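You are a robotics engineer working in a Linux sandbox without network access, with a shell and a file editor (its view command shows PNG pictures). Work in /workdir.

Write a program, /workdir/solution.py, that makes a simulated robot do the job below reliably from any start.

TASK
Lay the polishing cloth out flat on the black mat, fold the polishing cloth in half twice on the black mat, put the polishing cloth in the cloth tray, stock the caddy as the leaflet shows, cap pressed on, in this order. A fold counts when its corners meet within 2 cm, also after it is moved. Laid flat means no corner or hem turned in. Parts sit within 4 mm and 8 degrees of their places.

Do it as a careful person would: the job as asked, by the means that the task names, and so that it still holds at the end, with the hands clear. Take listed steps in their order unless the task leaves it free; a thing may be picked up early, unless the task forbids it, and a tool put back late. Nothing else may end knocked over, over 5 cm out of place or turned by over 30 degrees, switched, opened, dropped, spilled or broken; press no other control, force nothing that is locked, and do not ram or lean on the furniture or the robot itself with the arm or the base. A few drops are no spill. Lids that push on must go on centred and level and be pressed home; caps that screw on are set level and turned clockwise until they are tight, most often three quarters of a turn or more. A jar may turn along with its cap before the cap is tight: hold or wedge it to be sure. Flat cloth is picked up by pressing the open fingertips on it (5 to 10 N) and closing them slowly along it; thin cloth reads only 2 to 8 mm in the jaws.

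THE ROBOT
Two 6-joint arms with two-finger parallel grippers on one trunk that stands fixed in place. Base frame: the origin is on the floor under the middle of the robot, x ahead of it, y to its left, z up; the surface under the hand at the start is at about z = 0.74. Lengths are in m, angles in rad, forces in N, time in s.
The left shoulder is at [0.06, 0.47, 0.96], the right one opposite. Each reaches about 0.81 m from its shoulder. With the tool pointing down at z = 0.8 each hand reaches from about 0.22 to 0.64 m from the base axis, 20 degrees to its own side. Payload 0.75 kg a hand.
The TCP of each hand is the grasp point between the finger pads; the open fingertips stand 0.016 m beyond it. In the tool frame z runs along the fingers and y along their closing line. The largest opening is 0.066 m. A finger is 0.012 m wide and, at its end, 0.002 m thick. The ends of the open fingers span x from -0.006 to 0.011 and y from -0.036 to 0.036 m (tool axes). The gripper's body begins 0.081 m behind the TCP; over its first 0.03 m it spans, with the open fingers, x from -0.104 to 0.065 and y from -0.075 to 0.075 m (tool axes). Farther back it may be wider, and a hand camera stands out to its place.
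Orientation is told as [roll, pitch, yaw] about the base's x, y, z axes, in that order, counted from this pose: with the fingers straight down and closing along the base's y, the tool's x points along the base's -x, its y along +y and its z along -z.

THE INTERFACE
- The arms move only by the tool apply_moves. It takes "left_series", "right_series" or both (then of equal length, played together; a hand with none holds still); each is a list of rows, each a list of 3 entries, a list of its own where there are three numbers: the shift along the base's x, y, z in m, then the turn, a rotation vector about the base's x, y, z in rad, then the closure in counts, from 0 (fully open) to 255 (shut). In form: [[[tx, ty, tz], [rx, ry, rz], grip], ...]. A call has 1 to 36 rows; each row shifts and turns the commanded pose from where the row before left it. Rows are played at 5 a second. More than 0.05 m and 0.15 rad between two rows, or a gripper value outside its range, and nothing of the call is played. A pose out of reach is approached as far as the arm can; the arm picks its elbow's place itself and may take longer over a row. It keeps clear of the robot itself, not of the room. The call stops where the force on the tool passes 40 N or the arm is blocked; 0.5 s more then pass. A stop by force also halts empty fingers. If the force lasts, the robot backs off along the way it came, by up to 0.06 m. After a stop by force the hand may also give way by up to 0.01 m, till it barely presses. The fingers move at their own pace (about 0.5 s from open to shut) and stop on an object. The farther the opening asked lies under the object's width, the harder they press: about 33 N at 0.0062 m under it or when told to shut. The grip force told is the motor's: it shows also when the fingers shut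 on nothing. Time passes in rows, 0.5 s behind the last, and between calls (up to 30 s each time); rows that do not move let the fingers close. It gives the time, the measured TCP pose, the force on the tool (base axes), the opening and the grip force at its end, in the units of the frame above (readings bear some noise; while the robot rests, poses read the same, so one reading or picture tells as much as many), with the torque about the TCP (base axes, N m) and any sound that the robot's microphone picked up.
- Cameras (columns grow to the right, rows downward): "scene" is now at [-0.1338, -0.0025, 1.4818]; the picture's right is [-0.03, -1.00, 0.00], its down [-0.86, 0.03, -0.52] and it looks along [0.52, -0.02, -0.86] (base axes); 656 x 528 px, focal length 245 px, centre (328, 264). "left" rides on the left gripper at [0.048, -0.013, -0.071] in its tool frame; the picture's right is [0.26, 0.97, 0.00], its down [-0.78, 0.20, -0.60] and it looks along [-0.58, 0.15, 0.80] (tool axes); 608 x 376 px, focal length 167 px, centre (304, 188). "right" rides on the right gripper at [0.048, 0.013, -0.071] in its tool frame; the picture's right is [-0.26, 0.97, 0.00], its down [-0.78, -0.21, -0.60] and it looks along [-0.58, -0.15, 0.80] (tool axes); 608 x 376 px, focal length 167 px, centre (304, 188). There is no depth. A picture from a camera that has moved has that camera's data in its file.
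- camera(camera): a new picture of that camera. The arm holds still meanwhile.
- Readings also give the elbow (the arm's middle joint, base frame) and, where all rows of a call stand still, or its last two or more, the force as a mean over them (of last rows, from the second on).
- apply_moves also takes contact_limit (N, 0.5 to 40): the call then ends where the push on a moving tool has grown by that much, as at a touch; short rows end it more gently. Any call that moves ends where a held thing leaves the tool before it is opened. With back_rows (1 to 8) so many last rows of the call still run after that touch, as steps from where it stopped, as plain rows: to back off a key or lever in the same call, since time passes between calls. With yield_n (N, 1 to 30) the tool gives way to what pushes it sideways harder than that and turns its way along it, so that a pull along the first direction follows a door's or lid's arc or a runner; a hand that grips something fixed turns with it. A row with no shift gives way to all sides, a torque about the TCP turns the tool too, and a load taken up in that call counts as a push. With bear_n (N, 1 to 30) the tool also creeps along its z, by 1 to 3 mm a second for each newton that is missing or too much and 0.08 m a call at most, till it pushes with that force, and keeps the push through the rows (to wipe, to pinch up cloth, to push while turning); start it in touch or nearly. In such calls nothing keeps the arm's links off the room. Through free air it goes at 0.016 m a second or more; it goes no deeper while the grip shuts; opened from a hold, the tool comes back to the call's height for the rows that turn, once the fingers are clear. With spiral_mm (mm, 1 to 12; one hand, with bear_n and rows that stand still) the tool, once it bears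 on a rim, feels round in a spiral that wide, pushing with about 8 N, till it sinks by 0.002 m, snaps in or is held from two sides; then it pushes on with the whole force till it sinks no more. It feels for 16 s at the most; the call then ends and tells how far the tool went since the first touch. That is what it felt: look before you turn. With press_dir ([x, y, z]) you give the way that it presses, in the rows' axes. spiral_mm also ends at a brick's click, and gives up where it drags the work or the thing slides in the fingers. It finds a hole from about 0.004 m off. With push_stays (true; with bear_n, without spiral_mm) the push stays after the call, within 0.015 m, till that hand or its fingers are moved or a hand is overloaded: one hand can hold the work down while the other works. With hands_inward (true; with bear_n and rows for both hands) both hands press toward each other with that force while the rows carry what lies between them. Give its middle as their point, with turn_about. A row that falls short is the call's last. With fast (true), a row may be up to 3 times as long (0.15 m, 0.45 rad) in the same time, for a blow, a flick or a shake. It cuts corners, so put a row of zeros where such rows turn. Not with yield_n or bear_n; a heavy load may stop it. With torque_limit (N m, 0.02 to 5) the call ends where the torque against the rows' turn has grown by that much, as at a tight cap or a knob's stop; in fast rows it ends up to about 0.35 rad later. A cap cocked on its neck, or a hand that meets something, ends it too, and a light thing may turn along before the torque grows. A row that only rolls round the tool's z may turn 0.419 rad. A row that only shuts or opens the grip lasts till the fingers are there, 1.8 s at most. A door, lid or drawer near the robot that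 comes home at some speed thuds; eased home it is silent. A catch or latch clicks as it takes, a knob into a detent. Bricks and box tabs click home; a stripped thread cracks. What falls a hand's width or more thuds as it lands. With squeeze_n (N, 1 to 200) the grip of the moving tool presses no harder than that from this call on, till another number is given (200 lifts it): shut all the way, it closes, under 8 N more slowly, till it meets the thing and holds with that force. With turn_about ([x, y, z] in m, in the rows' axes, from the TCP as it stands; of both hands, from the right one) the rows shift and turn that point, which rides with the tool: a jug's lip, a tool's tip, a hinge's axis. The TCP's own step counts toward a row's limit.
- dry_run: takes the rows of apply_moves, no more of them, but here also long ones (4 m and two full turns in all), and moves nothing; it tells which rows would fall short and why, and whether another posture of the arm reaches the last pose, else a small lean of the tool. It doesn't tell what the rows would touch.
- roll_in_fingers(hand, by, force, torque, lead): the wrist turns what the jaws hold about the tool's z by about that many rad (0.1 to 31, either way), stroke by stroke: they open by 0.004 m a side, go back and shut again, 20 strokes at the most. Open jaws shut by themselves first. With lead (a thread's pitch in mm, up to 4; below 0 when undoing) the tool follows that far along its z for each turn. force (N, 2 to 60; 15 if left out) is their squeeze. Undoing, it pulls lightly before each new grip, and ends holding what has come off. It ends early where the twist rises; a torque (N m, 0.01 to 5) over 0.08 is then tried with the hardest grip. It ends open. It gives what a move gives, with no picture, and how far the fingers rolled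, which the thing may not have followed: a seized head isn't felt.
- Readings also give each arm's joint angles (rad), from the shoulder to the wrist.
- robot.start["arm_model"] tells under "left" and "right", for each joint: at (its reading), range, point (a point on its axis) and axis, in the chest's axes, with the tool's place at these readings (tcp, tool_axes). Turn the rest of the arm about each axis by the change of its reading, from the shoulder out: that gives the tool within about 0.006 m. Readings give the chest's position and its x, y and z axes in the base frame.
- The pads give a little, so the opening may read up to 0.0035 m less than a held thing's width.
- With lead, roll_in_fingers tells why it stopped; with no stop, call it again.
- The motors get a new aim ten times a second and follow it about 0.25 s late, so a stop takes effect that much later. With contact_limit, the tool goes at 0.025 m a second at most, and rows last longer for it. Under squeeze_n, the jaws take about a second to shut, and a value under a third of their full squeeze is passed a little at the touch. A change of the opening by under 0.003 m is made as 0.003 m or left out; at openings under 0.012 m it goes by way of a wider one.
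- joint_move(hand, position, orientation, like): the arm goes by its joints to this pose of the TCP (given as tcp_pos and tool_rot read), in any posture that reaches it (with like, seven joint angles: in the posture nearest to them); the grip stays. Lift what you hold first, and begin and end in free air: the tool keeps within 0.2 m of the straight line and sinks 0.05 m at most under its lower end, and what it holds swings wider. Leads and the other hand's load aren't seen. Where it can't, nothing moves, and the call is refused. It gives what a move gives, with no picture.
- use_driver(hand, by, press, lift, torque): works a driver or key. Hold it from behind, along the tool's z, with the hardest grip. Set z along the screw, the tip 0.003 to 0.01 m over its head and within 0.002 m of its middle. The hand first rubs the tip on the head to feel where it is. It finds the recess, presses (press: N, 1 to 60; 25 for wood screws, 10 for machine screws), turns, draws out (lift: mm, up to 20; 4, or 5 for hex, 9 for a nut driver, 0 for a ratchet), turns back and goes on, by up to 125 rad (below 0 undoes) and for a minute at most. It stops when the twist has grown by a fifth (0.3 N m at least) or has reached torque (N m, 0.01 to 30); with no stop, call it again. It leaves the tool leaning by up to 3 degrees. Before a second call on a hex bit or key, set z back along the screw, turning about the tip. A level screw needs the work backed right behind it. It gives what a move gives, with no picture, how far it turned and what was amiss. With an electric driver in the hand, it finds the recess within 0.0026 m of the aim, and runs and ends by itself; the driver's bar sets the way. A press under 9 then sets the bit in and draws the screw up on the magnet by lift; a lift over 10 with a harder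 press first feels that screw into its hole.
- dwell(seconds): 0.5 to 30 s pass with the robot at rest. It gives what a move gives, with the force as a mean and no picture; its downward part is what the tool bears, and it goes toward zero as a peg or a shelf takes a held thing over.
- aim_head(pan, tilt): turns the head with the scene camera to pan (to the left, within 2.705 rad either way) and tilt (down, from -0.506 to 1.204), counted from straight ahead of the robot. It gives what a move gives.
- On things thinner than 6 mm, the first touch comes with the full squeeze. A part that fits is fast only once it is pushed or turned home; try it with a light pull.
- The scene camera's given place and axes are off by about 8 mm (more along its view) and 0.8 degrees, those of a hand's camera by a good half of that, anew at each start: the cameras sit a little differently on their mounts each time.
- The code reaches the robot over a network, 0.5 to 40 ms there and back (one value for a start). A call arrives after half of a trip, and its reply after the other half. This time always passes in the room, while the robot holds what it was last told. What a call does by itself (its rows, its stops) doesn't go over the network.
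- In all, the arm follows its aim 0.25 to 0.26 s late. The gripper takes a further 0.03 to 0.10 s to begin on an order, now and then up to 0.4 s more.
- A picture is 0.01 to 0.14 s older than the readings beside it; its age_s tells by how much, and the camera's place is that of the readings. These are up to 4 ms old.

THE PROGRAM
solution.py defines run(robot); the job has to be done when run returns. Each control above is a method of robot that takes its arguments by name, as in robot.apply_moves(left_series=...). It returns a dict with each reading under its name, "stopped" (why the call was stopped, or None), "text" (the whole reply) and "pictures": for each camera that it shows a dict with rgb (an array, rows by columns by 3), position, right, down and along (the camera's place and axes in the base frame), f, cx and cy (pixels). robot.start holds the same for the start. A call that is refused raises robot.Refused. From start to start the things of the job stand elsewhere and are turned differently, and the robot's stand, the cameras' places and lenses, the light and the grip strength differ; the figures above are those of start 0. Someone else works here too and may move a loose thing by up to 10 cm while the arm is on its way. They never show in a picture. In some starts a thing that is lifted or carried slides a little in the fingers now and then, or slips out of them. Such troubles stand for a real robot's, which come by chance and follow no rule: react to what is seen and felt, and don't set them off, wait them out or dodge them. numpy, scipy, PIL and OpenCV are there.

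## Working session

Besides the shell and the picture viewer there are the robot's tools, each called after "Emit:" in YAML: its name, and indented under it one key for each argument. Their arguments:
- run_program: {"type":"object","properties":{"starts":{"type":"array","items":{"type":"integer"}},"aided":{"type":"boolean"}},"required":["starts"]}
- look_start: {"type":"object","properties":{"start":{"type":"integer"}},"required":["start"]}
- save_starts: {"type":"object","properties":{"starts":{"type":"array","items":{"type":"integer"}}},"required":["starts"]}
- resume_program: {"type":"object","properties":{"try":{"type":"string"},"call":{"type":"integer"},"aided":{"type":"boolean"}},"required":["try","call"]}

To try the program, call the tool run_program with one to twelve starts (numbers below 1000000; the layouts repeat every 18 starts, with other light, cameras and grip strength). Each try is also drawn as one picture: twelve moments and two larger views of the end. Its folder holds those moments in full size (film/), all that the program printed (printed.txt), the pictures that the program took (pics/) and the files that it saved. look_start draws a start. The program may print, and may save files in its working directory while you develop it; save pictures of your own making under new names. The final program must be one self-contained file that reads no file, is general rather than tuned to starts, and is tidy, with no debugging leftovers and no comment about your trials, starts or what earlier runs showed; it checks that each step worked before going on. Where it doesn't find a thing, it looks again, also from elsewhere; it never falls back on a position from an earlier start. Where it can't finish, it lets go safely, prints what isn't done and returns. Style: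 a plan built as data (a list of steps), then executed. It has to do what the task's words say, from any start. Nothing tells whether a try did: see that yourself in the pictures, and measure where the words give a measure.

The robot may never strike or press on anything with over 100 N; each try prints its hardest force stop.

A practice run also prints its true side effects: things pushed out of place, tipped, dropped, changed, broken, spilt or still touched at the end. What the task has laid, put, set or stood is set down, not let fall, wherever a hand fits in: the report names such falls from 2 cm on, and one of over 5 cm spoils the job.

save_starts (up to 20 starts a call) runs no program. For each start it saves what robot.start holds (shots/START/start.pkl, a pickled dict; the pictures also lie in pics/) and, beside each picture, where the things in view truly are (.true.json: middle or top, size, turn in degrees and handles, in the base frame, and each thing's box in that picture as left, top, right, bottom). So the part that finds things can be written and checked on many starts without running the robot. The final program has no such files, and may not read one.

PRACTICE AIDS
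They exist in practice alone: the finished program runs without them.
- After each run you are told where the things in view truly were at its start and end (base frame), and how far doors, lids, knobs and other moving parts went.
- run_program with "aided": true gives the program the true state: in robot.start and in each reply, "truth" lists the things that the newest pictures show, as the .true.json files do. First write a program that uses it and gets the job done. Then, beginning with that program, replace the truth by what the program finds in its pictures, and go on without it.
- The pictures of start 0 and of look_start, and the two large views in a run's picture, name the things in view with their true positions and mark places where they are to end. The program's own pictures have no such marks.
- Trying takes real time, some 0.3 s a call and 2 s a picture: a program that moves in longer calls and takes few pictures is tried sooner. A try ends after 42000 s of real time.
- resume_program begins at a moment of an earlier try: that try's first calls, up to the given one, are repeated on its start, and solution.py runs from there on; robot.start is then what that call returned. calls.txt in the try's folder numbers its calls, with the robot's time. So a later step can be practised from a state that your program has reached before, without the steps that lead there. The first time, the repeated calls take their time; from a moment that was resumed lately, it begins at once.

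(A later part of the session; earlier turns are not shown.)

```bash
cd /workdir && cat dev/r49.py && cat dev/x70.py
```

```text
from r48 import *
def layer_corners(view, corner, along, T=0.004, show=None):
    steps, out = np.arange(-0.06, 0.025, 0.0005), np.cross(UP, along)
    places = corner + steps[:, None, None] * along + steps[:, None] * out
    colours = colours_at(view.rgb, view.pixels(places))
    light = np.log(np.maximum(colours @ [1.0, 1.0, -1.5], 10.0))
    cloth = ndimage.binary_dilation(is_yellow(colours), iterations=3)
    strengths = []
    for image in (light, light.T):
        fall = np.subtract(*(ndimage.gaussian_filter(image, (blur, 2), order=(1, 0)) for blur in (4.0, 1.5)))
        lines = [[ndimage.shift(fall, (slope * k, k), order=1) for k in range(3, 36, 2)] for slope in np.linspace(-0.45, 0.45, 13)]
        strengths.append(np.percentile(lines, 20, axis=1).max(0))
    S = np.minimum(strengths[0], strengths[1].T) * cloth
    if show is not None: show.append(S)
    return [(places[b].mean(0), S[b].max()) for b in blobs(S > T, 2)]
if __name__=='__main__':
    ims=[]
    for f in sorted(glob.glob('/workdir/runs/%s/view_%s.pkl'%(sys.argv[1],sys.argv[2]))):
        v,d=load(f); v.rgb=v.rgb.astype(np.float32)
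        if 'way' not in d: d['way']=0; d['corner']=d['c'][np.argmax(d['c']@[1,1,0])]
        im,g,o,a,b=rect(v,d,0.085/240,-.06,.025); im=np.ascontiguousarray(im[:240,:240,::-1]).astype(np.uint8)
        px=lambda q:tuple(int(x) for x in (np.array(q)[::-1]-g[0])/(g[1]-g[0]))
        t=tr(v,d,o,a,b)
        for k,q in zip('4123',t): cv2.circle(im,px(q),2,{'4':(0,0,255),'3':(255,0,255),'2':(255,0,0),'1':(0,160,0)}[k],-1)
        cs=layer_corners(v,o,a,float(sys.argv[3]))
        for p,s in cs: q=px([(p-o)@a,(p-o)@b]); cv2.circle(im,q,6,(255,255,255),1); cv2.putText(im,'%d'%(s*1e3),(q[0]+6,q[1]-4),0,.4,(255,255,255),1)
        W=lambda c:1e3*max([np.linalg.norm(p-q) for p in c for q in c]+[0])
        cv2.putText(im,f.split('start')[1][:3]+f[-6:-4]+' W%.0f xy%.0f m%.0f'%(W(d['c']),W(d['c'][:,:2]),W([p for p,_ in cs])),(3,14),0,.5,(0,0,0),1); ims.append(im)
    while len(ims)%5: ims.append(ims[0]*0)
    cv2.imwrite('/workdir/v/a.png',np.vstack([np.hstack(ims[i:i+5]) for i in range(0,len(ims),5)]))
# cloth only with landing errors; close views in the tray; unfolding
def keep(tag, v, **k):
    pickle.dump(dict(rgb=v.rgb, place=v.place, axes=v.axes, f=v.f, centre=v.centre, c=truth(), **k), open('view_%s.pkl' % tag, 'wb'))
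def inspect(job, tag):
    rig = job.rig; R = rig.right
    cloth = Cloth(job.overview(), job.room, MAT_TOP + 0.008); c = at_height(cloth.corners[0], TRAY_FLOOR); R.grip = 0
    yaw = job.fold_heading - 2.36
    for k, (back, h, lean) in enumerate(((0.0, 0.035, 0.15), (-0.005, 0.035, 0.45), (0.01, 0.032, 0.75))):
        try:
            pose = tip_pose(c - back * heading(yaw) + h * UP, tool_axes(yaw, lean))
            m, r = R.balls(R.inverse(*pose), OPENING)
            if (box_gaps(m, *PLATFORM) - r).min() < 0.005: say('platform', k); continue
            if k: rig.follow({R: [pose]}); rig.call('dwell', seconds=0.5); v = rig.look(R)
            else: v = job.look_from(R, pose)
            keep('%s%d' % (tag, k), v, corner=c, way=job.fold_heading)
        except Exception as e: say('no view', k, e)
    return cloth
OFFS = [(-15, 0), (-12, 10), (0, -16), (0, 16), (18, 0), (12, -12), (-10, -10), (-20, 0), (12, 12), (0, 0), (-8, 0), (0, -10)]
def main(robot):
    global FLAP_ALONG, FLAP_OUT, ALONG_EDGE, TOP_PINCH
    V = variant() % 12; say('V%d' % V); STOP[0] = False; PROBES[:] = []
    ALONG_EDGE, TOP_PINCH = ((1, 0.045), (0, 0.045), (1, 0.036))[V % 3]
    old = FLAP_ALONG, FLAP_OUT
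    FLAP_ALONG, FLAP_OUT = ((f[0], np.array(f[1]) - d / 1e3) for f, d in zip(old, OFFS[V]))
    FOLDED_SIDES[2] = (0.12, 0.13), (0.2, 0.2)
    try:
        job = JOB[0] = Job(Spy(robot))
        if execute(job, PLAN[:7]): return
        with suppress(Failed): put_in_tray(job)
        stage_end(job, PLAN[7])
        cloth = inspect(job, 'a')
        try: unfold_from_tray(job, cloth)
        except Failed as e: say(e); clear_hands(job)
        FLAP_ALONG, FLAP_OUT = old
        for k, step in enumerate(PLAN[2:8]):
            if NCALL[0] > 620 and k < 5: return
            step.action(job); stage_end(job, step)
        inspect(job, 'b')
    except Failed as e: say(e)
    finally: print(' | '.join(l for l in LINE if not l.startswith(('dz', 'seen', 'flap', 'creep', 's0', 'hover', 'w'))))
```

```bash
cd /workdir && cat dev/src/40_cloth.py
```

```text
# ---------------------------------------------------------------- handling the cloth

CLOTH_SIDE = 0.30
# The near, right, far and left hem are at least so long where they have no ruck.
SMOOTH_HEMS = np.array([0.294, 0.299, 0.294, 0.299])
CLOTH_IN_JAWS = 0.0009
PINCH_OPENING = 0.048
PINCH_FORCE = 8.0
DRAG_REACH = 0.69
STROKE_REACH = 0.71
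FRONT = 0.29
OPEN_AREA = 0.07
HALVED_AREA = 0.05
CORNER_SPAN = 0.24
# Way to go and height of the fingertips while the cloth, hanging from a hem, is drawn down on the mat.
LAY_OPEN = ((0.27, 0.32), (0.27, 0.30), (0.285, 0.27), (0.27, 0.245), (0.15, 0.145), (0.005, 0.014))


@dataclass
class Hold:
    """A pinch: its place, the tool's yaw and lean, and what it costs the arm."""
    arm: Arm
    point: np.ndarray
    yaw: float
    lean: float
    cost: float = 0.0

    def pose(self, height=0.0):
        axes = tool_axes(self.yaw, self.lean)
        return self.point + height * UP - axes @ FINGERTIP, axes


def surface_under(room, point):
    return at_height(point, MAT_TOP if room.mat_margin(point) > -0.02 else TABLE)


def holds_at(arm, point, across, twist=0.0):
    """The ways to pinch at a point with the jaws closing about along `across`, best first."""
    holds = []
    for side, off, lean in itertools.product((-1, 1), np.unique([-twist, -twist / 2, 0.0, twist / 2, twist]),
                                             np.arange(-0.7, 0.75, 0.1)):
        hold = Hold(arm, point, bearing(across) + side * np.pi / 2 + off, lean)
        hold.cost = (max(arm.strain(hold.pose(h)) for h in (0.0, 0.03)) + 2 * abs(lean) + 2 * abs(off)
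                     + 0.1 * abs(wrap(hold.yaw - arm.outward(point))))
        if np.isfinite(hold.cost):
            holds.append(hold)
    return sorted(holds, key=lambda hold: hold.cost)


def pinch(rig, holds, opening=PINCH_OPENING):
    """Presses the open fingertips on the cloth and gathers it between them."""
    for attempt in range(3):
        empty = [hold for hold in holds if attempt == 0 or hold.arm.width < CLOTH_IN_JAWS]
        for hold in empty:
            hold.arm.grip = closure(opening + 0.006 * attempt)
        if attempt == 0:
            rig.swing({h.arm: h.arm.within_reach(h.point + 0.09 * UP, h.pose()[1]) for h in holds})
        else:
            rig.follow({h.arm: [h.pose(0.025)] for h in empty}, 0.008)
        low = {hold.arm: hold.pose(0.007) for hold in empty}
        rig.follow({arm: [pose] for arm, pose in low.items()}, 0.018)
        rig.settle(low, 0.001, 3)
        rig.press(low, PINCH_FORCE + 2 * attempt)
        rig.nudge({arm: 0 * UP for arm in low}, 255, rows=7)
        rig.ease(low)
        if all(hold.arm.width > CLOTH_IN_JAWS for hold in holds):
            return
    rig.open_to([hold.arm for hold in holds], opening)
    raise Failed("the fingers did not pick the cloth up")


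def convey(rig, goals, pace):
    """Takes the hands to their poses; the cloth must stay in the jaws."""
    for _ in range(3):
        stopped = rig.follow({arm: [pose] for arm, pose in goals.items()}, pace)
        if any(arm.width < CLOTH_IN_JAWS / 2 for arm in goals):
            raise Failed("the cloth slipped out of the fingers")
        if not stopped:
            break
        if "left the tool" not in stopped:
            raise Failed("a hand struck something")


def carry(rig, routes, pace=0.018):
    """Takes the fingertips through their places and axes, leaning where the reach asks for it."""
    for station in zip(*routes.values()):
        convey(rig, {arm: arm.within_reach(*pose) for arm, pose in zip(routes, station)}, pace)


def spread(rig, outward):
    """Lets go with the fingertips on the mat, so that they smooth the pinch out."""
    rig.press(outward, 5.0)
    rig.nudge({arm: way * PINCH_OPENING / 2 for arm, way in outward.items()}, closure(PINCH_OPENING), rows=5)
    rig.ease(outward)


def tauten(rig, most):
    """Parts the hands till the cloth between them is taut; gives their span."""
    span = apart(rig.left.tip, rig.right.tip)
    while span < most:
        line = unit(at_height(rig.left.tip - rig.right.tip, 0.0))
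        carry(rig, {arm: [(arm.tip + arm.side * 0.004 * line, arm.pose[1])] for arm in rig.arms.values()})
        before, span = span, apart(rig.left.tip, rig.right.tip)
        if span < before + 0.003 or (rig.right.force - rig.left.force) @ line > 2 * 6.0:
            break
    return span


def best_place(cloth, room, yaw):
    """Where on the mat the open cloth has most room."""
    free = cloth.free_mat(room)
    side = np.linspace(-1, 1, 31)
    border = np.r_[[(a, b, 0) for a in side for b in (-1, 1)], [(a, b, 0) for a in (-1, 1) for b in side]]
    border = border @ rot_z(yaw).T * CLOTH_SIDE / 2
    steps = np.arange(-0.06, 0.061, 0.005)
    places = room.mat + np.array([(x, y, 0.0) for x in steps for y in steps])
    clear = cloth.plan.at(free, places[:, None] + border).min(1)
    liked = room.mat + [-0.03, 0.0, 0.0]
    return places[np.argmax(np.minimum(clear, 0.03) - 0.1 * np.linalg.norm(places - liked, axis=1))]


def drag(job, cloth, goal):
    """Draws the cloth by its leading hem, raised so that it clears the mat's edge."""
    rig, room = job.rig, job.room
    way = max(quarters(room.mat_yaw), key=lambda n: n @ (goal - cloth.middle))
    normal = max(quarters(cloth.yaw), key=lambda n: n @ way)
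    point = surface_under(room, cloth.rim(cloth.middle, way) - 0.02 * normal)
    length = (goal - point) @ way + (0.0 if cloth.area > OPEN_AREA else CLOTH_SIDE / 2)
    options = []
    for arm in rig.arms.values():
        steps = [s for s in np.linspace(0, max(length, 0.05), 41) if apart(point + s * way, arm.shoulder) < DRAG_REACH]
        for hold in holds_at(arm, point, np.cross(UP, normal), 0.3)[:1] if steps else ():
            options.append((max(steps) - 0.02 * hold.cost, max(steps), hold))
    if not options:
        raise Failed("the cloth is out of reach")
    _, length, hold = max(options, key=lambda option: option[0])
    pinch(rig, [hold], 0.045)
    axes = tool_axes(hold.yaw)
    carry(rig, {hold.arm: [(at_height(point + share * length * way, MAT_TOP + height), axes)
                           for share, height in ((0.15, 0.03), (0.7, 0.03), (1.0, 0.01))]}, 0.02)
    spread(rig, {hold.arm: 0 * UP})


def stroke_routes(lines, turned=0.0):
    """Each hand's poses along its line, turning with the cloth; None where they are out of reach
    or the hands would meet."""
    if any(apart(point, arm.shoulder) > STROKE_REACH for arm, line in lines.items() for point in line):
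        return None
    for ends in itertools.product((0.0, 1.3, -1.3), repeat=2):
        stations = {arm: list(zip(line, np.linspace(end - turned, end, len(line))))
                    for end, (arm, line) in zip(ends, lines.items())}
        if any(abs(yaw) > 0.5 and point[0] < FRONT for own in stations.values() for point, yaw in own):
            continue
        try:
            routes = {arm: [arm.within_reach(point, tool_axes(yaw)) for point, yaw in own]
                      for arm, own in stations.items()}
        except Failed:
            continue
        shapes = [[arm.balls(arm.inverse(*pose), 0.0) for pose in route] for arm, route in routes.items()]
        if min(gap_between(a, b) for a, b in zip(*shapes)) > 0.02:
            return routes
    return None


def corner_strokes(job, cloth, goal):
    """Strokes that take the two corners that lag most toward their places round `goal`."""
    rig, room = job.rig, job.room
    normals = quarters(room.mat_yaw)
    wanted = goal + (normals + np.roll(normals, 1, 0)) * CLOTH_SIDE / 2
    lags = [(wanted - cloth.corners)[[k, (k + 1) % 4]].mean(0) @ normals[k] for k in range(4)]
    partly_off = room.mat_margin(cloth.corners[[0, 3]]).min() < -0.02 and lags[1] > 0.03
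    usable = cloth.plan.places[(cloth.depth > 0.011) & (cloth.free_mat(room, 0.02) > 0.028)]
    for k in [1] if partly_off else np.argsort(lags)[::-1][:2]:
        ends = [k, (k + 1) % 4]
        if not len(usable):
            break
        starts = np.array([at_height(usable[np.linalg.norm(usable - c, axis=1).argmin()], MAT_TOP)
                           for c in cloth.corners[ends]])
        offsets = (starts - cloth.corners[ends]) * [1, 1, 0]
        if np.linalg.norm(offsets, axis=1).max() > 0.08:
            continue
        goals = wanted[ends] + offsets @ rot_z(room.mat_yaw - cloth.yaw).T
        if partly_off:
            goals += min(0.0, (starts[0] - goals[0]) @ normals[2]) * normals[2]
        for share, arms in itertools.product(np.arange(1.0, 0.19, -0.05), itertools.permutations(rig.arms.values())):
            lines = {arm: np.linspace(a, a + share * (b - a), 4) for arm, a, b in zip(arms, starts, goals)}
            if routes := stroke_routes(lines):
                return routes
    return None


def stretch_strokes(job, cloth):
    """Where a ruck shortens a hem: strokes of both hands that draw its ends apart."""
    k = np.argmax(SMOOTH_HEMS - cloth.hems)
    if cloth.hems[k] > SMOOTH_HEMS[k] or cloth.lags.max() > 0.04 or cloth.area < OPEN_AREA:
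        return None
    ends = cloth.corners[[k, (k + 1) % 4]]
    along, pull = unit(ends[1] - ends[0]), min(CLOTH_SIDE - cloth.hems[k], 0.035) / 2 + 0.009
    for inset, arms in itertools.product((0.025, 0.05, 0.075, 0.1), itertools.permutations(job.rig.arms.values())):
        middle = at_height(ends.mean(0) + inset * np.cross(UP, along), MAT_TOP)
        routes = stroke_routes({arm: cloth.rim(middle, way) + np.outer([-0.02, pull - 0.02], way)
                                for arm, way in zip(arms, (along, -along))})
        if routes:
            return routes
    return None


def slide(rig, routes):
    """Presses the fingertips on the cloth and slides it with them."""
    low = {arm: (route[0][0] + 0.008 * UP, route[0][1]) for arm, route in routes.items()}
    rig.follow({arm: [pose] for arm, pose in low.items()}, 0.018)
    rig.settle(low, 0.0015, 2)
    rig.press(routes, 5.0)
    heights = {arm: (arm.place - route[0][0])[2] * UP for arm, route in routes.items()}
    probe(rig, 'pressed')  # DBG
    stopped = rig.follow({arm: [(place + heights[arm], axes) for place, axes in route[1:]]
                          for arm, route in routes.items()}, 0.012, bear_n=3, press_dir=[0, 0, -1])
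    for arm in routes:
        arm.push = np.zeros(6)
    if stopped:
        raise Failed("a hand struck something")
    probe(rig, 'slid')  # DBG
    rig.nudge(dict.fromkeys(routes, 0.025 * UP))


def stroke(rig, routes):
    for arm in routes:
        arm.grip = closure(0.004)
    rig.swing({arm: arm.within_reach(place + axes @ FINGERTIP + 0.08 * UP, axes)
               for arm, ((place, axes), *_) in routes.items()})
    slide(rig, routes)


def swivel(job, cloth, before, after):
    """Slides a halved cloth round, from one heading of its hems to another, and draws it taut."""
    mat, turned = job.room.mat, after - before
    start, goal = at_height(cloth.centre, MAT_TOP), np.array([mat[0] - 0.015, max(mat[1] + 0.02, -0.035), MAT_TOP])
    spokes = np.array([[0.02, 0.12, 0.0], [0.03, -0.11, 0.0]])
    routes = stroke_routes({
        arm: [start + s * (goal - start) + rot_z(before + s * 1.04 * turned) @ spoke * (1 + 0.05 * s)
              for s in np.linspace(0, 1, 10)] for arm, spoke in zip(job.rig.arms.values(), spokes)}, turned)
    if not routes:
        raise Failed("the halved cloth is out of reach")
    stroke(job.rig, routes)


def hang_and_lay(rig, holds, stations):
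    """Lifts both pinches till the cloth hangs, draws it taut, and takes it through the stations."""
    middle = (rig.left.tip + rig.right.tip) / 2
    spokes = [(hold.arm.tip - middle) * [1, 1, 0] for hold in holds]

    def go(route, pace):
        carry(rig, {hold.arm: [(np.array([x, middle[1], MAT_TOP + height]) + spoke, rot_y(-tilt) @ hold.pose()[1])
                               for x, height, tilt in route] for hold, spoke in zip(holds, spokes)}, pace)

    go([(middle[0], stations[0][1], 0.0)], 0.02)
    span = tauten(rig, apart(*spokes) + 0.006)
    spokes = [span / 2 * unit(spoke) for spoke in spokes]
    go(stations[:1], 0.02)
    rig.call("dwell", seconds=1.0)
    probe(rig, 'freed')  # DBG
    go(stations[1:], 0.015)


def shake_out(job, cloth, goal):
    """Lays the cloth open from the sounder of its near and far hems.
    A halved cloth is taken by its hems, which are turned to the far side first."""
    if cloth.sides[1] < CORNER_SPAN < cloth.sides[0]:
        swivel(job, cloth, cloth.yaw + np.pi / 2, 0.0)
        cloth = Cloth(job.overview(), job.room)
    near_is_sounder = cloth.hems[0] - cloth.lags[:2].sum() > cloth.hems[2] - cloth.lags[2:].sum()
    lay_open(job, cloth, goal, -1 if near_is_sounder and cloth.area > HALVED_AREA else 1)


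def lay_open(job, cloth, goal, way):
    """Hangs the cloth from its top layer's far (`way` 1) or near (-1) corners, and lays it down behind them."""
    corners, holds = cloth.corners[[0, 1] if way < 0 else [3, 2]], []
    leftward = unit(corners[0] - corners[1])
    inward = way * np.cross(UP, leftward)
    for arm, corner in zip(job.rig.arms.values(), corners):
        point = cloth.rim(corner - 0.03 * arm.side * leftward + 0.05 * inward, -inward) + 0.018 * inward
        holds += holds_at(arm, surface_under(job.room, point), leftward, 0.2)[:1]
    if len(holds) < 2 or apart(*corners) < CORNER_SPAN:
        raise Failed("the hands cannot take two corners")
    pinch(job.rig, holds, 0.045)
    end = goal[0] + way * (CLOTH_SIDE / 2 - 0.018)
    hang_and_lay(job.rig, holds, [(end - way * to_go, height, 0.0) for to_go, height in LAY_OPEN])
    spread(job.rig, {hold.arm: hold.arm.side * leftward for hold in holds})


def lay_flat(job):
    """Drags and strokes the cloth to its place, stretches it there, and shakes it out where that is in vain."""
    stretches, patience = 2, 5
    for _ in range(20):
        cloth = job.seek(Cloth)
        goal = best_place(cloth, job.room, job.room.mat_yaw)
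        in_place = (apart(cloth.centre, goal) < 0.02
                    and cloth.plan.at(cloth.free_mat(job.room), cloth.outline).min() > 0.006)
        patience -= apart(cloth.centre, goal) < 0.1 and not cloth.is_flat
        stretch = in_place and stretches and stretch_strokes(job, cloth)
        report(job, cloth, in_place)  # DBG
        if in_place and cloth.is_flat and not stretch:
            return
        try:
            if not patience:
                stretches, patience = 3, 5
                note('SHAKE')  # DBG
                shake_out(job, cloth, goal)
            elif stretch:
                stretches -= 1
                stroke(job.rig, stretch)
            elif routes := corner_strokes(job, cloth, goal):
                stroke(job.rig, routes)
            else:
                drag(job, cloth, goal)
        except Failed as trouble:
            print(f"Laying the cloth out again: {trouble}.")
            let_cloth_go(job)
    raise Failed("the cloth does not lie flat")


def let_cloth_go(job):
    """Lowers whatever cloth hangs from the jaws to the mat, and opens them."""
    rig = job.rig
    holding = [arm for arm in rig.arms.values()
               if arm.grip == 255 and arm.width > CLOTH_IN_JAWS / 2 and arm.tip[2] > MAT_TOP + 0.05]
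    if holding:
        rig.follow({arm: [arm.within_reach(at_height(arm.tip + [0.05, 0, 0], MAT_TOP + 0.025), arm.pose[1])]
                    for arm in holding}, 0.02)
    rig.open_to(rig.arms.values(), PINCH_OPENING)
```

```bash
cd /workdir && cat dev/src/55_plan.py dev/src/60_stock.py
```

```text
# ---------------------------------------------------------------- planning a part's way

GRIP_POINT = np.array([0.003, 0.0, 0.009])
PLATFORM = np.array([-1.0, -1.0, 0.0]), np.array([0.19, 1.0, 0.86])
LEAN_STEP = np.pi / 18
RELAY_SPOTS = (0.40, 0.03), (0.37, 0.0), (0.38, -0.05), (0.32, 0.04)


def box_gaps(points, low, high):
    return np.linalg.norm(np.maximum(np.maximum(low - points, points - high), 0.0), axis=1)


class Clutter:
    """What a hand and its load have to keep clear of."""

    def __init__(self, job, load):
        self.job = job
        self.parts = [part for kind, part in job.parts.items() if kind is not load]
        self.wells = job.caddy.wells()

    def gap(self, balls):
        job, (middles, radii) = self.job, balls
        tray, yaw = job.tray
        half = np.array([TRAY_SIDE / 2, TRAY_SIDE / 2, TRAY_RIM - TRAY_FLOOR])
        gaps = [middles[:, 2] - TABLE - 0.1 * radii, middles[:, 1] - job.room.right - 0.25 * radii,
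                box_gaps((middles - tray) @ rot_z(yaw), -half, half) - 0.003,
                box_gaps(middles, *PLATFORM), box_gaps(middles, *job.leaflet) - 0.01]
        gaps += [part.gaps(middles) - 0.004 for part in self.parts] + [well.gaps(middles) for well in self.wells]
        return float((np.min(gaps, 0) - radii).min())


def opening_for(kind):
    return min(OPENING, 2 * kind.radius + 0.02)


def raised(pose, height):
    """The pose with the grip point at this height."""
    return pose[0] + (height - (pose[0] + pose[1] @ GRIP_POINT)[2]) * UP, pose[1]


def grip_axes(part):
    """The tool's axes for gripping a part, each with a key that is alike where the part sits alike in the jaws,
    and with a cost where the jaws have to turn it or hold it by its ends."""
    if part.upright:
        ways = [(yaw, 9, 0.0) for yaw in np.linspace(0, 2 * np.pi, 24, endpoint=False)]
    else:
        ways = [(bearing(part.axis) + pitch * LEAN_STEP + skew, pitch, 10 * abs(skew))
                for pitch in (0, 18) for skew in (-0.5, -0.25, 0.0, 0.25, 0.5)]
        ways += [(bearing(part.axis) + side * np.pi / 2, None, 1.0) for side in (-1, 1) if part.kind is CAP]
    for (yaw, pitch, cost), lean in itertools.product(ways, range(-6, 7)):
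        yield "ends" if pitch is None else (lean - pitch) % 36, tool_axes(yaw, lean * LEAN_STEP), cost


def grips_on(arm, part, clutter, opening):
    """The reachable, free poses on a part with their costs, best first, under the keys of `grip_axes`."""
    found = {}
    for key, axes, cost in grip_axes(part):
        pose = part.at(part.kind.grip_height) - axes @ GRIP_POINT, axes
        cost += arm.strain(pose) + arm.strain(raised(pose, CLEAR_HEIGHT))
        if np.isfinite(cost):
            middles, radii = arm.balls(arm.inverse(*pose), opening)
            gap = clutter.gap((middles, radii))
            palm = slice(2 * len(FINGER_BALLS), None)
            if gap > 0 and (part.gaps(middles[palm]) > radii[palm]).all():
                room = clutter.gap((middles[palm], radii[palm]))
                cost += 2 * (1 + axes[2, 2]) + max(0.0, 1 - room / 0.02) + max(0.0, 1 - gap / 0.008)
                found.setdefault(key, []).append((cost, pose))
    return {key: sorted(poses, key=first_item)[:8] for key, poses in found.items()}


@dataclass
class Move:
    """A part's way: where it is and goes, the tool's poses there, and its poses in between."""
    arm: Arm
    part: Part
    goal: Part
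    pick: tuple
    place: tuple
    route: list

    def is_free(self, clutter):
        middles, radii = self.part.balls()
        load, poses = (middles - self.pick[0]) @ self.pick[1], []
        for a, b in zip(self.route, self.route[1:]):
            poses += [blend(a, b, share) for share in np.linspace(0, 1, int(steps_between(a, b, 0.015)) + 2)]
        if clutter.gap((np.concatenate([place + load @ axes.T for place, axes in poses]),
                        np.tile(0.7 * radii + 0.005, len(poses)))) < 0.002:
            return False
        path = [self.arm.inverse(*pose) for pose in poses]
        if any(joints is None or joints[2] < 0.4 for joints in path) or np.abs(np.diff(path, axis=0)).max() > 0.25:
            return False
        return all(clutter.gap(self.arm.balls(joints, 2 * self.part.kind.radius)) > 0.002 for joints in path)


def routes_between(start, end):
    """The straight way from pose to pose, and ways that leave or arrive by a sidestep; each with its cost."""
    yield 0.0, [start, end]
    for (near, far), aside in itertools.product(((start, end), (end, start)), (0.0, 0.8, -0.8, 1.5, -1.5)):
        step = near[0] + 0.09 * heading(bearing(far[0] - near[0]) + aside), near[1]
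        yield 0.1 + 0.2 * abs(aside), [start, step, end]


def plan_move(job, arm, part, goals, depth=0.0):
    """The easiest low way for an arm to bring a part to one of the goals, entering it by `depth`; or None."""
    kind, clutter = part.kind, Clutter(job, part.kind)
    picks, pairs, options = grips_on(arm, part, clutter, opening_for(kind)), [], []
    for goal in goals if picks else ():
        places = grips_on(arm, goal, clutter, 2 * kind.radius + 0.01)
        for key in picks.keys() & places.keys():
            alike = [(first + second + 0.15 * np.linalg.norm(turn_vector(place[1] @ pick[1].T)), goal, pick, place)
                     for first, pick in picks[key] for second, place in places[key]]
            pairs += sorted(alike, key=first_item)[:6:2]
    pairs.sort(key=first_item)
    for (cost, goal, pick, place), rise in itertools.product(pairs[:15], (0.0, 0.025, 0.06, 0.095)):
        height = rise + max(part.at(kind.grip_height)[2] + 0.035, goal.at(kind.grip_height)[2] + depth + 0.014)
        options += [(cost + 15 * rise + detour, Move(arm, part, goal, pick, place, route))
                    for detour, route in routes_between(raised(pick, height), raised(place, height))]
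    return next((move for _, move in sorted(options, key=first_item) if move.is_free(clutter)), None)


def relay_goals(job, kind, lying):
    """Places on the mat, between the arms, where the left hand can take a part well."""
    things = Clutter(job, kind)
    spots = [spot for spot in (np.array([x, y, MAT_TOP]) for x, y in RELAY_SPOTS)
             if all(thing.gaps(spot[None])[0] > 0.06 for thing in things.parts + things.wells)]
    if lying:
        return [Part.resting(kind, spot, MAT_TOP, job.rig.left.outward(spot) + side * np.pi / 2)
                for spot in spots[:1] for side in (-1, 1)]
    return [Part.resting(kind, spot, MAT_TOP) for spot in spots[:2]]


def entry_depth(kind):
    return BOTTLE.height - CAP_SEAT if kind is CAP else WELL_RIM - WELL_FLOOR


# ---------------------------------------------------------------- stocking the caddy

# Where the hands look for a thing that the head does not see.
LOOKOUTS = (("right", 0.58, -0.42), ("right", 0.42, -0.52), ("right", 0.42, -0.12), ("left", 0.48, 0.08),
            ("left", 0.52, 0.33), ("right", 0.72, -0.42))
CAP_FORCES = 12.0, 21.0, 30.0


def floor_at(job, point):
    tray, yaw = job.tray
    if np.abs((point - tray) @ rot_z(yaw))[:2].max() < TRAY_SIDE / 2 - 0.005:
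        return TRAY_FLOOR
    return MAT_TOP if job.room.mat_margin(point) > 0 else TABLE


def spot_part(job, view, kind, near=None):
    """A loose part in a picture: anywhere on the table, or else near a place."""
    room = job.room

    def allowed(point):
        if near is not None:
            return apart(point, near) < 0.03
        return (room.near < point[0] < room.far and room.right < point[1] < room.left
                and apart(point, view.place) < 1.8 * (view.place[2] - TABLE)
                and box_gaps(point[None], *job.leaflet)[0] > 0
                and all(apart(point, job.caddy.seat(done).foot) > 0.03 for done in job.stocked))

    return find_part(view, kind, lambda point: floor_at(job, point), allowed)


def look_at(job, arm, point, yaw, height=CLEAR_HEIGHT):
    """A picture of a point, taken between the open fingers with their tips at this height."""
    arm.grip = 0
    for lean in np.arange(0.0, 0.9, 0.1):
        axes = turn(lean * np.cross(heading(arm.outward(point)), UP)) @ tool_axes(yaw)
        ray = axes @ [-0.25, 0.0, 1.0]
        camera = point + ray * (height + (axes @ (arm.mount[0] - FINGERTIP))[2] - point[2]) / ray[2]
        pose = camera - axes @ arm.mount[0], axes
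        if arm.strain(pose) < 1.2:
            return job.look_from(arm, pose)
    raise Failed(f"a place is out of the {arm.name} arm's reach")


def take_stock(job):
    """Finds the tray, the leaflet, the loose parts and roughly the caddy in the head's picture."""
    view = job.overview()
    job.find_tray(view)
    job.leaflet = find_leaflet(view, job.room)
    loose = {kind: spot_part(job, view, kind) for kind in KINDS if kind not in job.stocked}
    job.parts = {kind: part for kind, part in loose.items() if part}
    return rough_caddy(view, job.room)


def lookout_views(job, hands=HANDS):
    """Pictures of the table from the hands, taken one by one as they are asked for."""
    for hand, x, y in LOOKOUTS:
        if hand in hands:
            arm, point = job.rig.arms[hand], np.array([x, y, TABLE])
            yield look_at(job, arm, point, arm.outward(point), TABLE + 0.2)


def measure_caddy(job, rough, kind):
    """Measures the caddy with the left hand's camera, a part's well best, and gives the picture."""
    arm = job.rig.left
    elsewhere = (rough_caddy(view, job.room) for view in lookout_views(job, ["left"]))
    for guess in filter(None, itertools.chain([rough, job.caddy], elsewhere)):
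        outward = arm.outward(guess.middle)
        for spin in (0.0, 0.6, -0.6):
            yaw = outward + wrap(2 * (guess.yaw + np.pi / 2 - outward)) / 2 + spin
            view = look_at(job, arm, guess.middle + WELL_RIM * UP, yaw)
            caddy, score = fit_caddy(view, guess, job.stocked, BOTTLE if kind is CAP else kind)
            probe_caddy(job, view, caddy, score)  # DBG
            if score > 0.45:
                job.caddy = caddy
                job.parts.update({done: caddy.seat(done) for done in job.stocked})
                return view
    raise Failed("the caddy is not in view")


def is_seated(job, kind):
    view = measure_caddy(job, take_stock(job), kind)
    seat = job.caddy.seat(kind)
    seen = find_part(view, kind, lambda _: seat.foot[2], lambda point: apart(point, seat.foot) < 0.02, False)
    probe_seat(job, view, seat, seen)  # DBG
    return seen is not None and apart(seen.foot, seat.foot) < 0.0045


def search(job, kind):
    for view in lookout_views(job):
        if part := spot_part(job, view, kind):
            return part
    raise Failed(f"the {kind.name} is not in view")


def reversed_part(part):
    return Part(part.kind, part.at(part.kind.height), -part.axis)


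def find_open_end(job, cap):
    """Looks at a lying cap from both ends, and gives it with its foot at the open one."""
    arm, evidence = job.rig.left, 0.0
    for way in (-1, 1):
        yaw = arm.outward(cap.foot)
        axes = tool_axes(yaw + 0.75 * wrap(bearing(-way * cap.axis) - yaw))
        middle = cap.at(CAP.height / 2)
        view = job.look_from(arm, arm.within_reach(at_height(middle + 0.05 * way * cap.axis, TABLE + 0.045), axes))
        seen = spot_part(job, view, CAP, middle)
        if seen is None or seen.upright:
            raise Failed("the cap is not where it was")
        cap = seen if seen.axis @ cap.axis > 0 else reversed_part(seen)
        evidence += hollowness(view, cap)
        probe_cap(job, view, cap, evidence)  # DBG
    if abs(evidence) < 0.12:
        raise Failed("the cap's open end is not in view")
    return cap if evidence > 0 else reversed_part(cap)


def pick(job, move):
    """Looks at the part from just above, grips it, and gives its place in the tool's frame;
    None where it needs a new plan."""
    rig, arm, part = job.rig, move.arm, move.part
    kind, grip = part.kind, part.at(part.kind.grip_height)
    top = part.at(kind.height)[2] if part.upright else grip[2] + kind.radius
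    arm.grip = closure(opening_for(kind))
    view = job.look_from(arm, raised(move.pick, min(top, grip[2] + 0.04) + 0.03))
    seen = spot_part(job, view, kind, grip)
    probe_seen(job, view, kind, seen)  # DBG
    if seen is None:
        raise Failed(f"the {kind.name} is not where it was")
    job.parts[kind] = seen = reversed_part(seen) if kind is CAP and seen.axis @ part.axis < -0.5 else seen
    if apart(seen.at(kind.grip_height), grip) > 0.008 or seen.axis @ part.axis < np.cos(0.2):
        return None
    axes = turn(np.cross(part.axis, seen.axis)) @ move.pick[1]
    pose = seen.at(kind.grip_height) - axes @ GRIP_POINT, axes
    if rig.follow({arm: [(pose[0] + 0.015 * UP, axes), pose]}, 0.012):
        raise Failed("a hand struck something")
    rig.settle({arm: pose}, 0.001, 3)
    rig.stand({arm: [255] * 8}, squeeze_n=kind.squeeze)
    place, axes = arm.pose
    axis = seen.axis @ axes
    by_ends = abs(axis[1]) > 0.7
    if not 0.7 < arm.width / (kind.height if by_ends else 2 * kind.radius) < 1.15:
        let_go(rig, arm)
        raise Failed(f"the {kind.name} is not in the fingers")
    axis = unit(axis * ([0, 1, 0] if by_ends else [1, 0, 1]))
    return Part(kind, (seen.at(kind.grip_height) - place) @ axes * [1, 0, 1] - kind.grip_height * axis, axis)


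def pose_for(held, goal, axes):
    """The tool's pose near `axes` that puts the held part at the goal."""
    if goal.upright:
        axes = turn(np.cross(axes @ held.axis, UP)) @ axes
    height = 0.0 if goal.upright else held.kind.grip_height
    return goal.at(height) - axes @ held.at(height), axes


class Slipped(Failed):
    """A part has left the fingers."""


def haul(rig, arm, poses, pace):
    """Moves a gripped part through the poses."""
    width = arm.width
    stopped = rig.follow({arm: poses}, pace)
    if arm.width < 0.6 * width or "left the tool" in (stopped or ""):
        raise Slipped("a part slipped out of the fingers")
    if stopped:
        raise Failed("a hand struck something")


def let_go(rig, arm):
    rig.stand({arm: [closure(min(OPENING, arm.width + 0.012))] * 3})
    rig.follow({arm: [(arm.place + 0.03 * UP, arm.pose[1])]}, 0.015)


def set_down(job, arm, held, pose):
    haul(job.rig, arm, [(pose[0] + 0.008 * UP, pose[1])], 0.015)
    haul(job.rig, arm, [(pose[0] - 0.001 * UP, pose[1])], 0.004)
    probe_held(job, arm, held, 'down')  # DBG


def hover(rig, arm, pose, height):
    above = pose[0] + height * UP, pose[1]
    haul(rig, arm, [above], 0.012)
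    rig.settle({arm: above}, 0.0005, 4)


def insert(job, arm, held, pose):
    """Lowers a part into its well, feeling round for it where the rim is in the way."""
    rig, depth = job.rig, entry_depth(held.kind)
    hover(rig, arm, pose, depth + 0.004)
    probe_held(job, arm, held, 'above', True)  # DBG
    haul(rig, arm, [(pose[0] + (depth - 0.009) * UP, pose[1])], 0.004)
    if (arm.place - pose[0])[2] > depth - 0.003:
        note('SPIRAL', mm(arm.place - pose[0] - depth * UP))  # DBG
        rig.stand({arm: [arm.grip] * 10}, bear_n=4, spiral_mm=5, press_dir=[0, 0, -1])
    haul(rig, arm, [(at_height(arm.place, pose[0][2] - 0.001), pose[1])], 0.006)
    probe_held(job, arm, held, 'in', True)  # DBG
    if (arm.place - pose[0])[2] > depth / 2:
        raise Failed(f"the {held.kind.name} does not go into its well")


def press_home(rig, arm, offset, snaps):
    """Presses harder and harder; tells whether more than so many snaps have been heard."""
    for force in CAP_FORCES:
        rig.press([arm], force, offset)
        if rig.snaps > snaps:
            break
    rig.ease([arm])
    return rig.snaps > snaps


def put_cap_on(job, arm, held, pose):
    rig, snaps = job.rig, job.rig.snaps
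    hover(rig, arm, pose, entry_depth(CAP) + 0.004)
    probe_held(job, arm, held, 'above', True)  # DBG
    haul(rig, arm, [(pose[0] - 0.002 * UP, pose[1])], 0.005)
    if (arm.place - pose[0])[2] > 0.011 and rig.snaps == snaps:
        raise Failed("the cap does not go over the nozzle")
    job.cap_pressed = press_home(rig, arm, GRIP_POINT, snaps)


def press_loose_cap(job):
    """Presses a cap that sits loose on the bottle with the shut fingertips."""
    arm, top = job.rig.left, job.caddy.seat(CAP).at(CAP.height)
    arm.grip = 255
    pose = arm.within_reach(top + 0.006 * UP, tool_axes(arm.outward(top)))
    job.approach(arm, pose)
    job.rig.settle({arm: pose})
    press_home(job.rig, arm, FINGERTIP, job.rig.snaps)
    job.cap_pressed = True


def bring(job, move, finish):
    """Carries a part along its planned way, and back where it cannot be left at the end. Tells whether it moved."""
    rig, arm = job.rig, move.arm
    held = pick(job, move)
    if held is None:
        return False
    level = move.route[0][0][2]
    try:
        haul(rig, arm, [(at_height(arm.place, level), arm.pose[1])], 0.015)
        haul(rig, arm, move.route[1:], 0.025)
        finish(job, arm, held, pose_for(held, move.goal, move.place[1]))
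    except Slipped:
        raise
    except Failed:
        rig.ease([arm])
        haul(rig, arm, [(at_height(arm.place, level), arm.pose[1])], 0.015)
        nearest = int(np.argmin([apart(place, arm.place) for place, _ in move.route]))
        haul(rig, arm, move.route[nearest::-1], 0.025)
        set_down(job, arm, held, pose_for(held, move.part, move.pick[1]))
        raise
    finally:
        let_go(rig, arm)
    job.parts[held.kind] = move.goal
    return True


def next_move(job, kind):
    """The way into the caddy where the left hand can take it, or else to the mat between the arms."""
    rig, part = job.rig, job.parts[kind]
    if kind is CAP and not part.upright and any(apart(part.foot, goal.foot) < 0.04 and abs(part.axis @ goal.axis) > 0.9
                                                for goal in relay_goals(job, kind, True)):
        job.parts[kind] = part = find_open_end(job, part)
        if move := plan_move(job, rig.left, part, [job.caddy.seat(kind)], entry_depth(kind)):
            return move, put_cap_on
    if kind is not CAP and part.upright:
        if move := plan_move(job, rig.left, part, [job.caddy.seat(kind)], entry_depth(kind)):
            return move, insert
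    arms = sorted(rig.arms.values(), key=lambda arm: apart(arm.shoulder, part.foot))
    for lying, arm in itertools.product((True,) if kind is CAP else (False, True), arms):
        if move := plan_move(job, arm, part, relay_goals(job, kind, lying)):
            return move, set_down
    raise Failed(f"no hand can take the {kind.name} where it is")


def stock(job, kind):
    """Puts one part in its place, and looks that it sits there."""
    for attempt in range(8):
        try:
            if is_seated(job, kind):
                if kind is not CAP or job.cap_pressed:
                    job.stocked.append(kind)
                    return
                press_loose_cap(job)
                continue
            if kind not in job.parts or attempt % 3 == 2:
                job.parts[kind] = search(job, kind)
            for _ in range(5):
                move, finish = next_move(job, kind)
                if bring(job, move, finish) and finish is not set_down:
                    break
        except Failed as trouble:
            print(f"Looking again for the {kind.name}: {trouble}.")
    raise Failed(f"the {kind.name} is not in its place")


def right_blower(job):
    """The rubber bulb may cling to its well at a slant; lifted a little and let go, it stands up."""
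    rig, arm = job.rig, job.rig.left
    for _ in range(4):
        view = measure_caddy(job, None, BLOWER)
        seat = job.caddy.seat(BLOWER)
        note('nozzle', mm(nozzle_offset(view, seat)))  # DBG
        if nozzle_offset(view, seat) < 0.004:
            return
        grips = sum(grips_on(arm, seat, Clutter(job, BLOWER), OPENING).values(), [])
        if not grips:
            break
        _, pose = min(grips, key=first_item)
        job.approach(arm, pose)
        rig.settle({arm: pose})
        rig.stand({arm: [255] * 8}, squeeze_n=BLOWER.squeeze)
        hover(rig, arm, pose, 0.002)
        let_go(rig, arm)
    raise Failed("the dust blower leans in its well")
```

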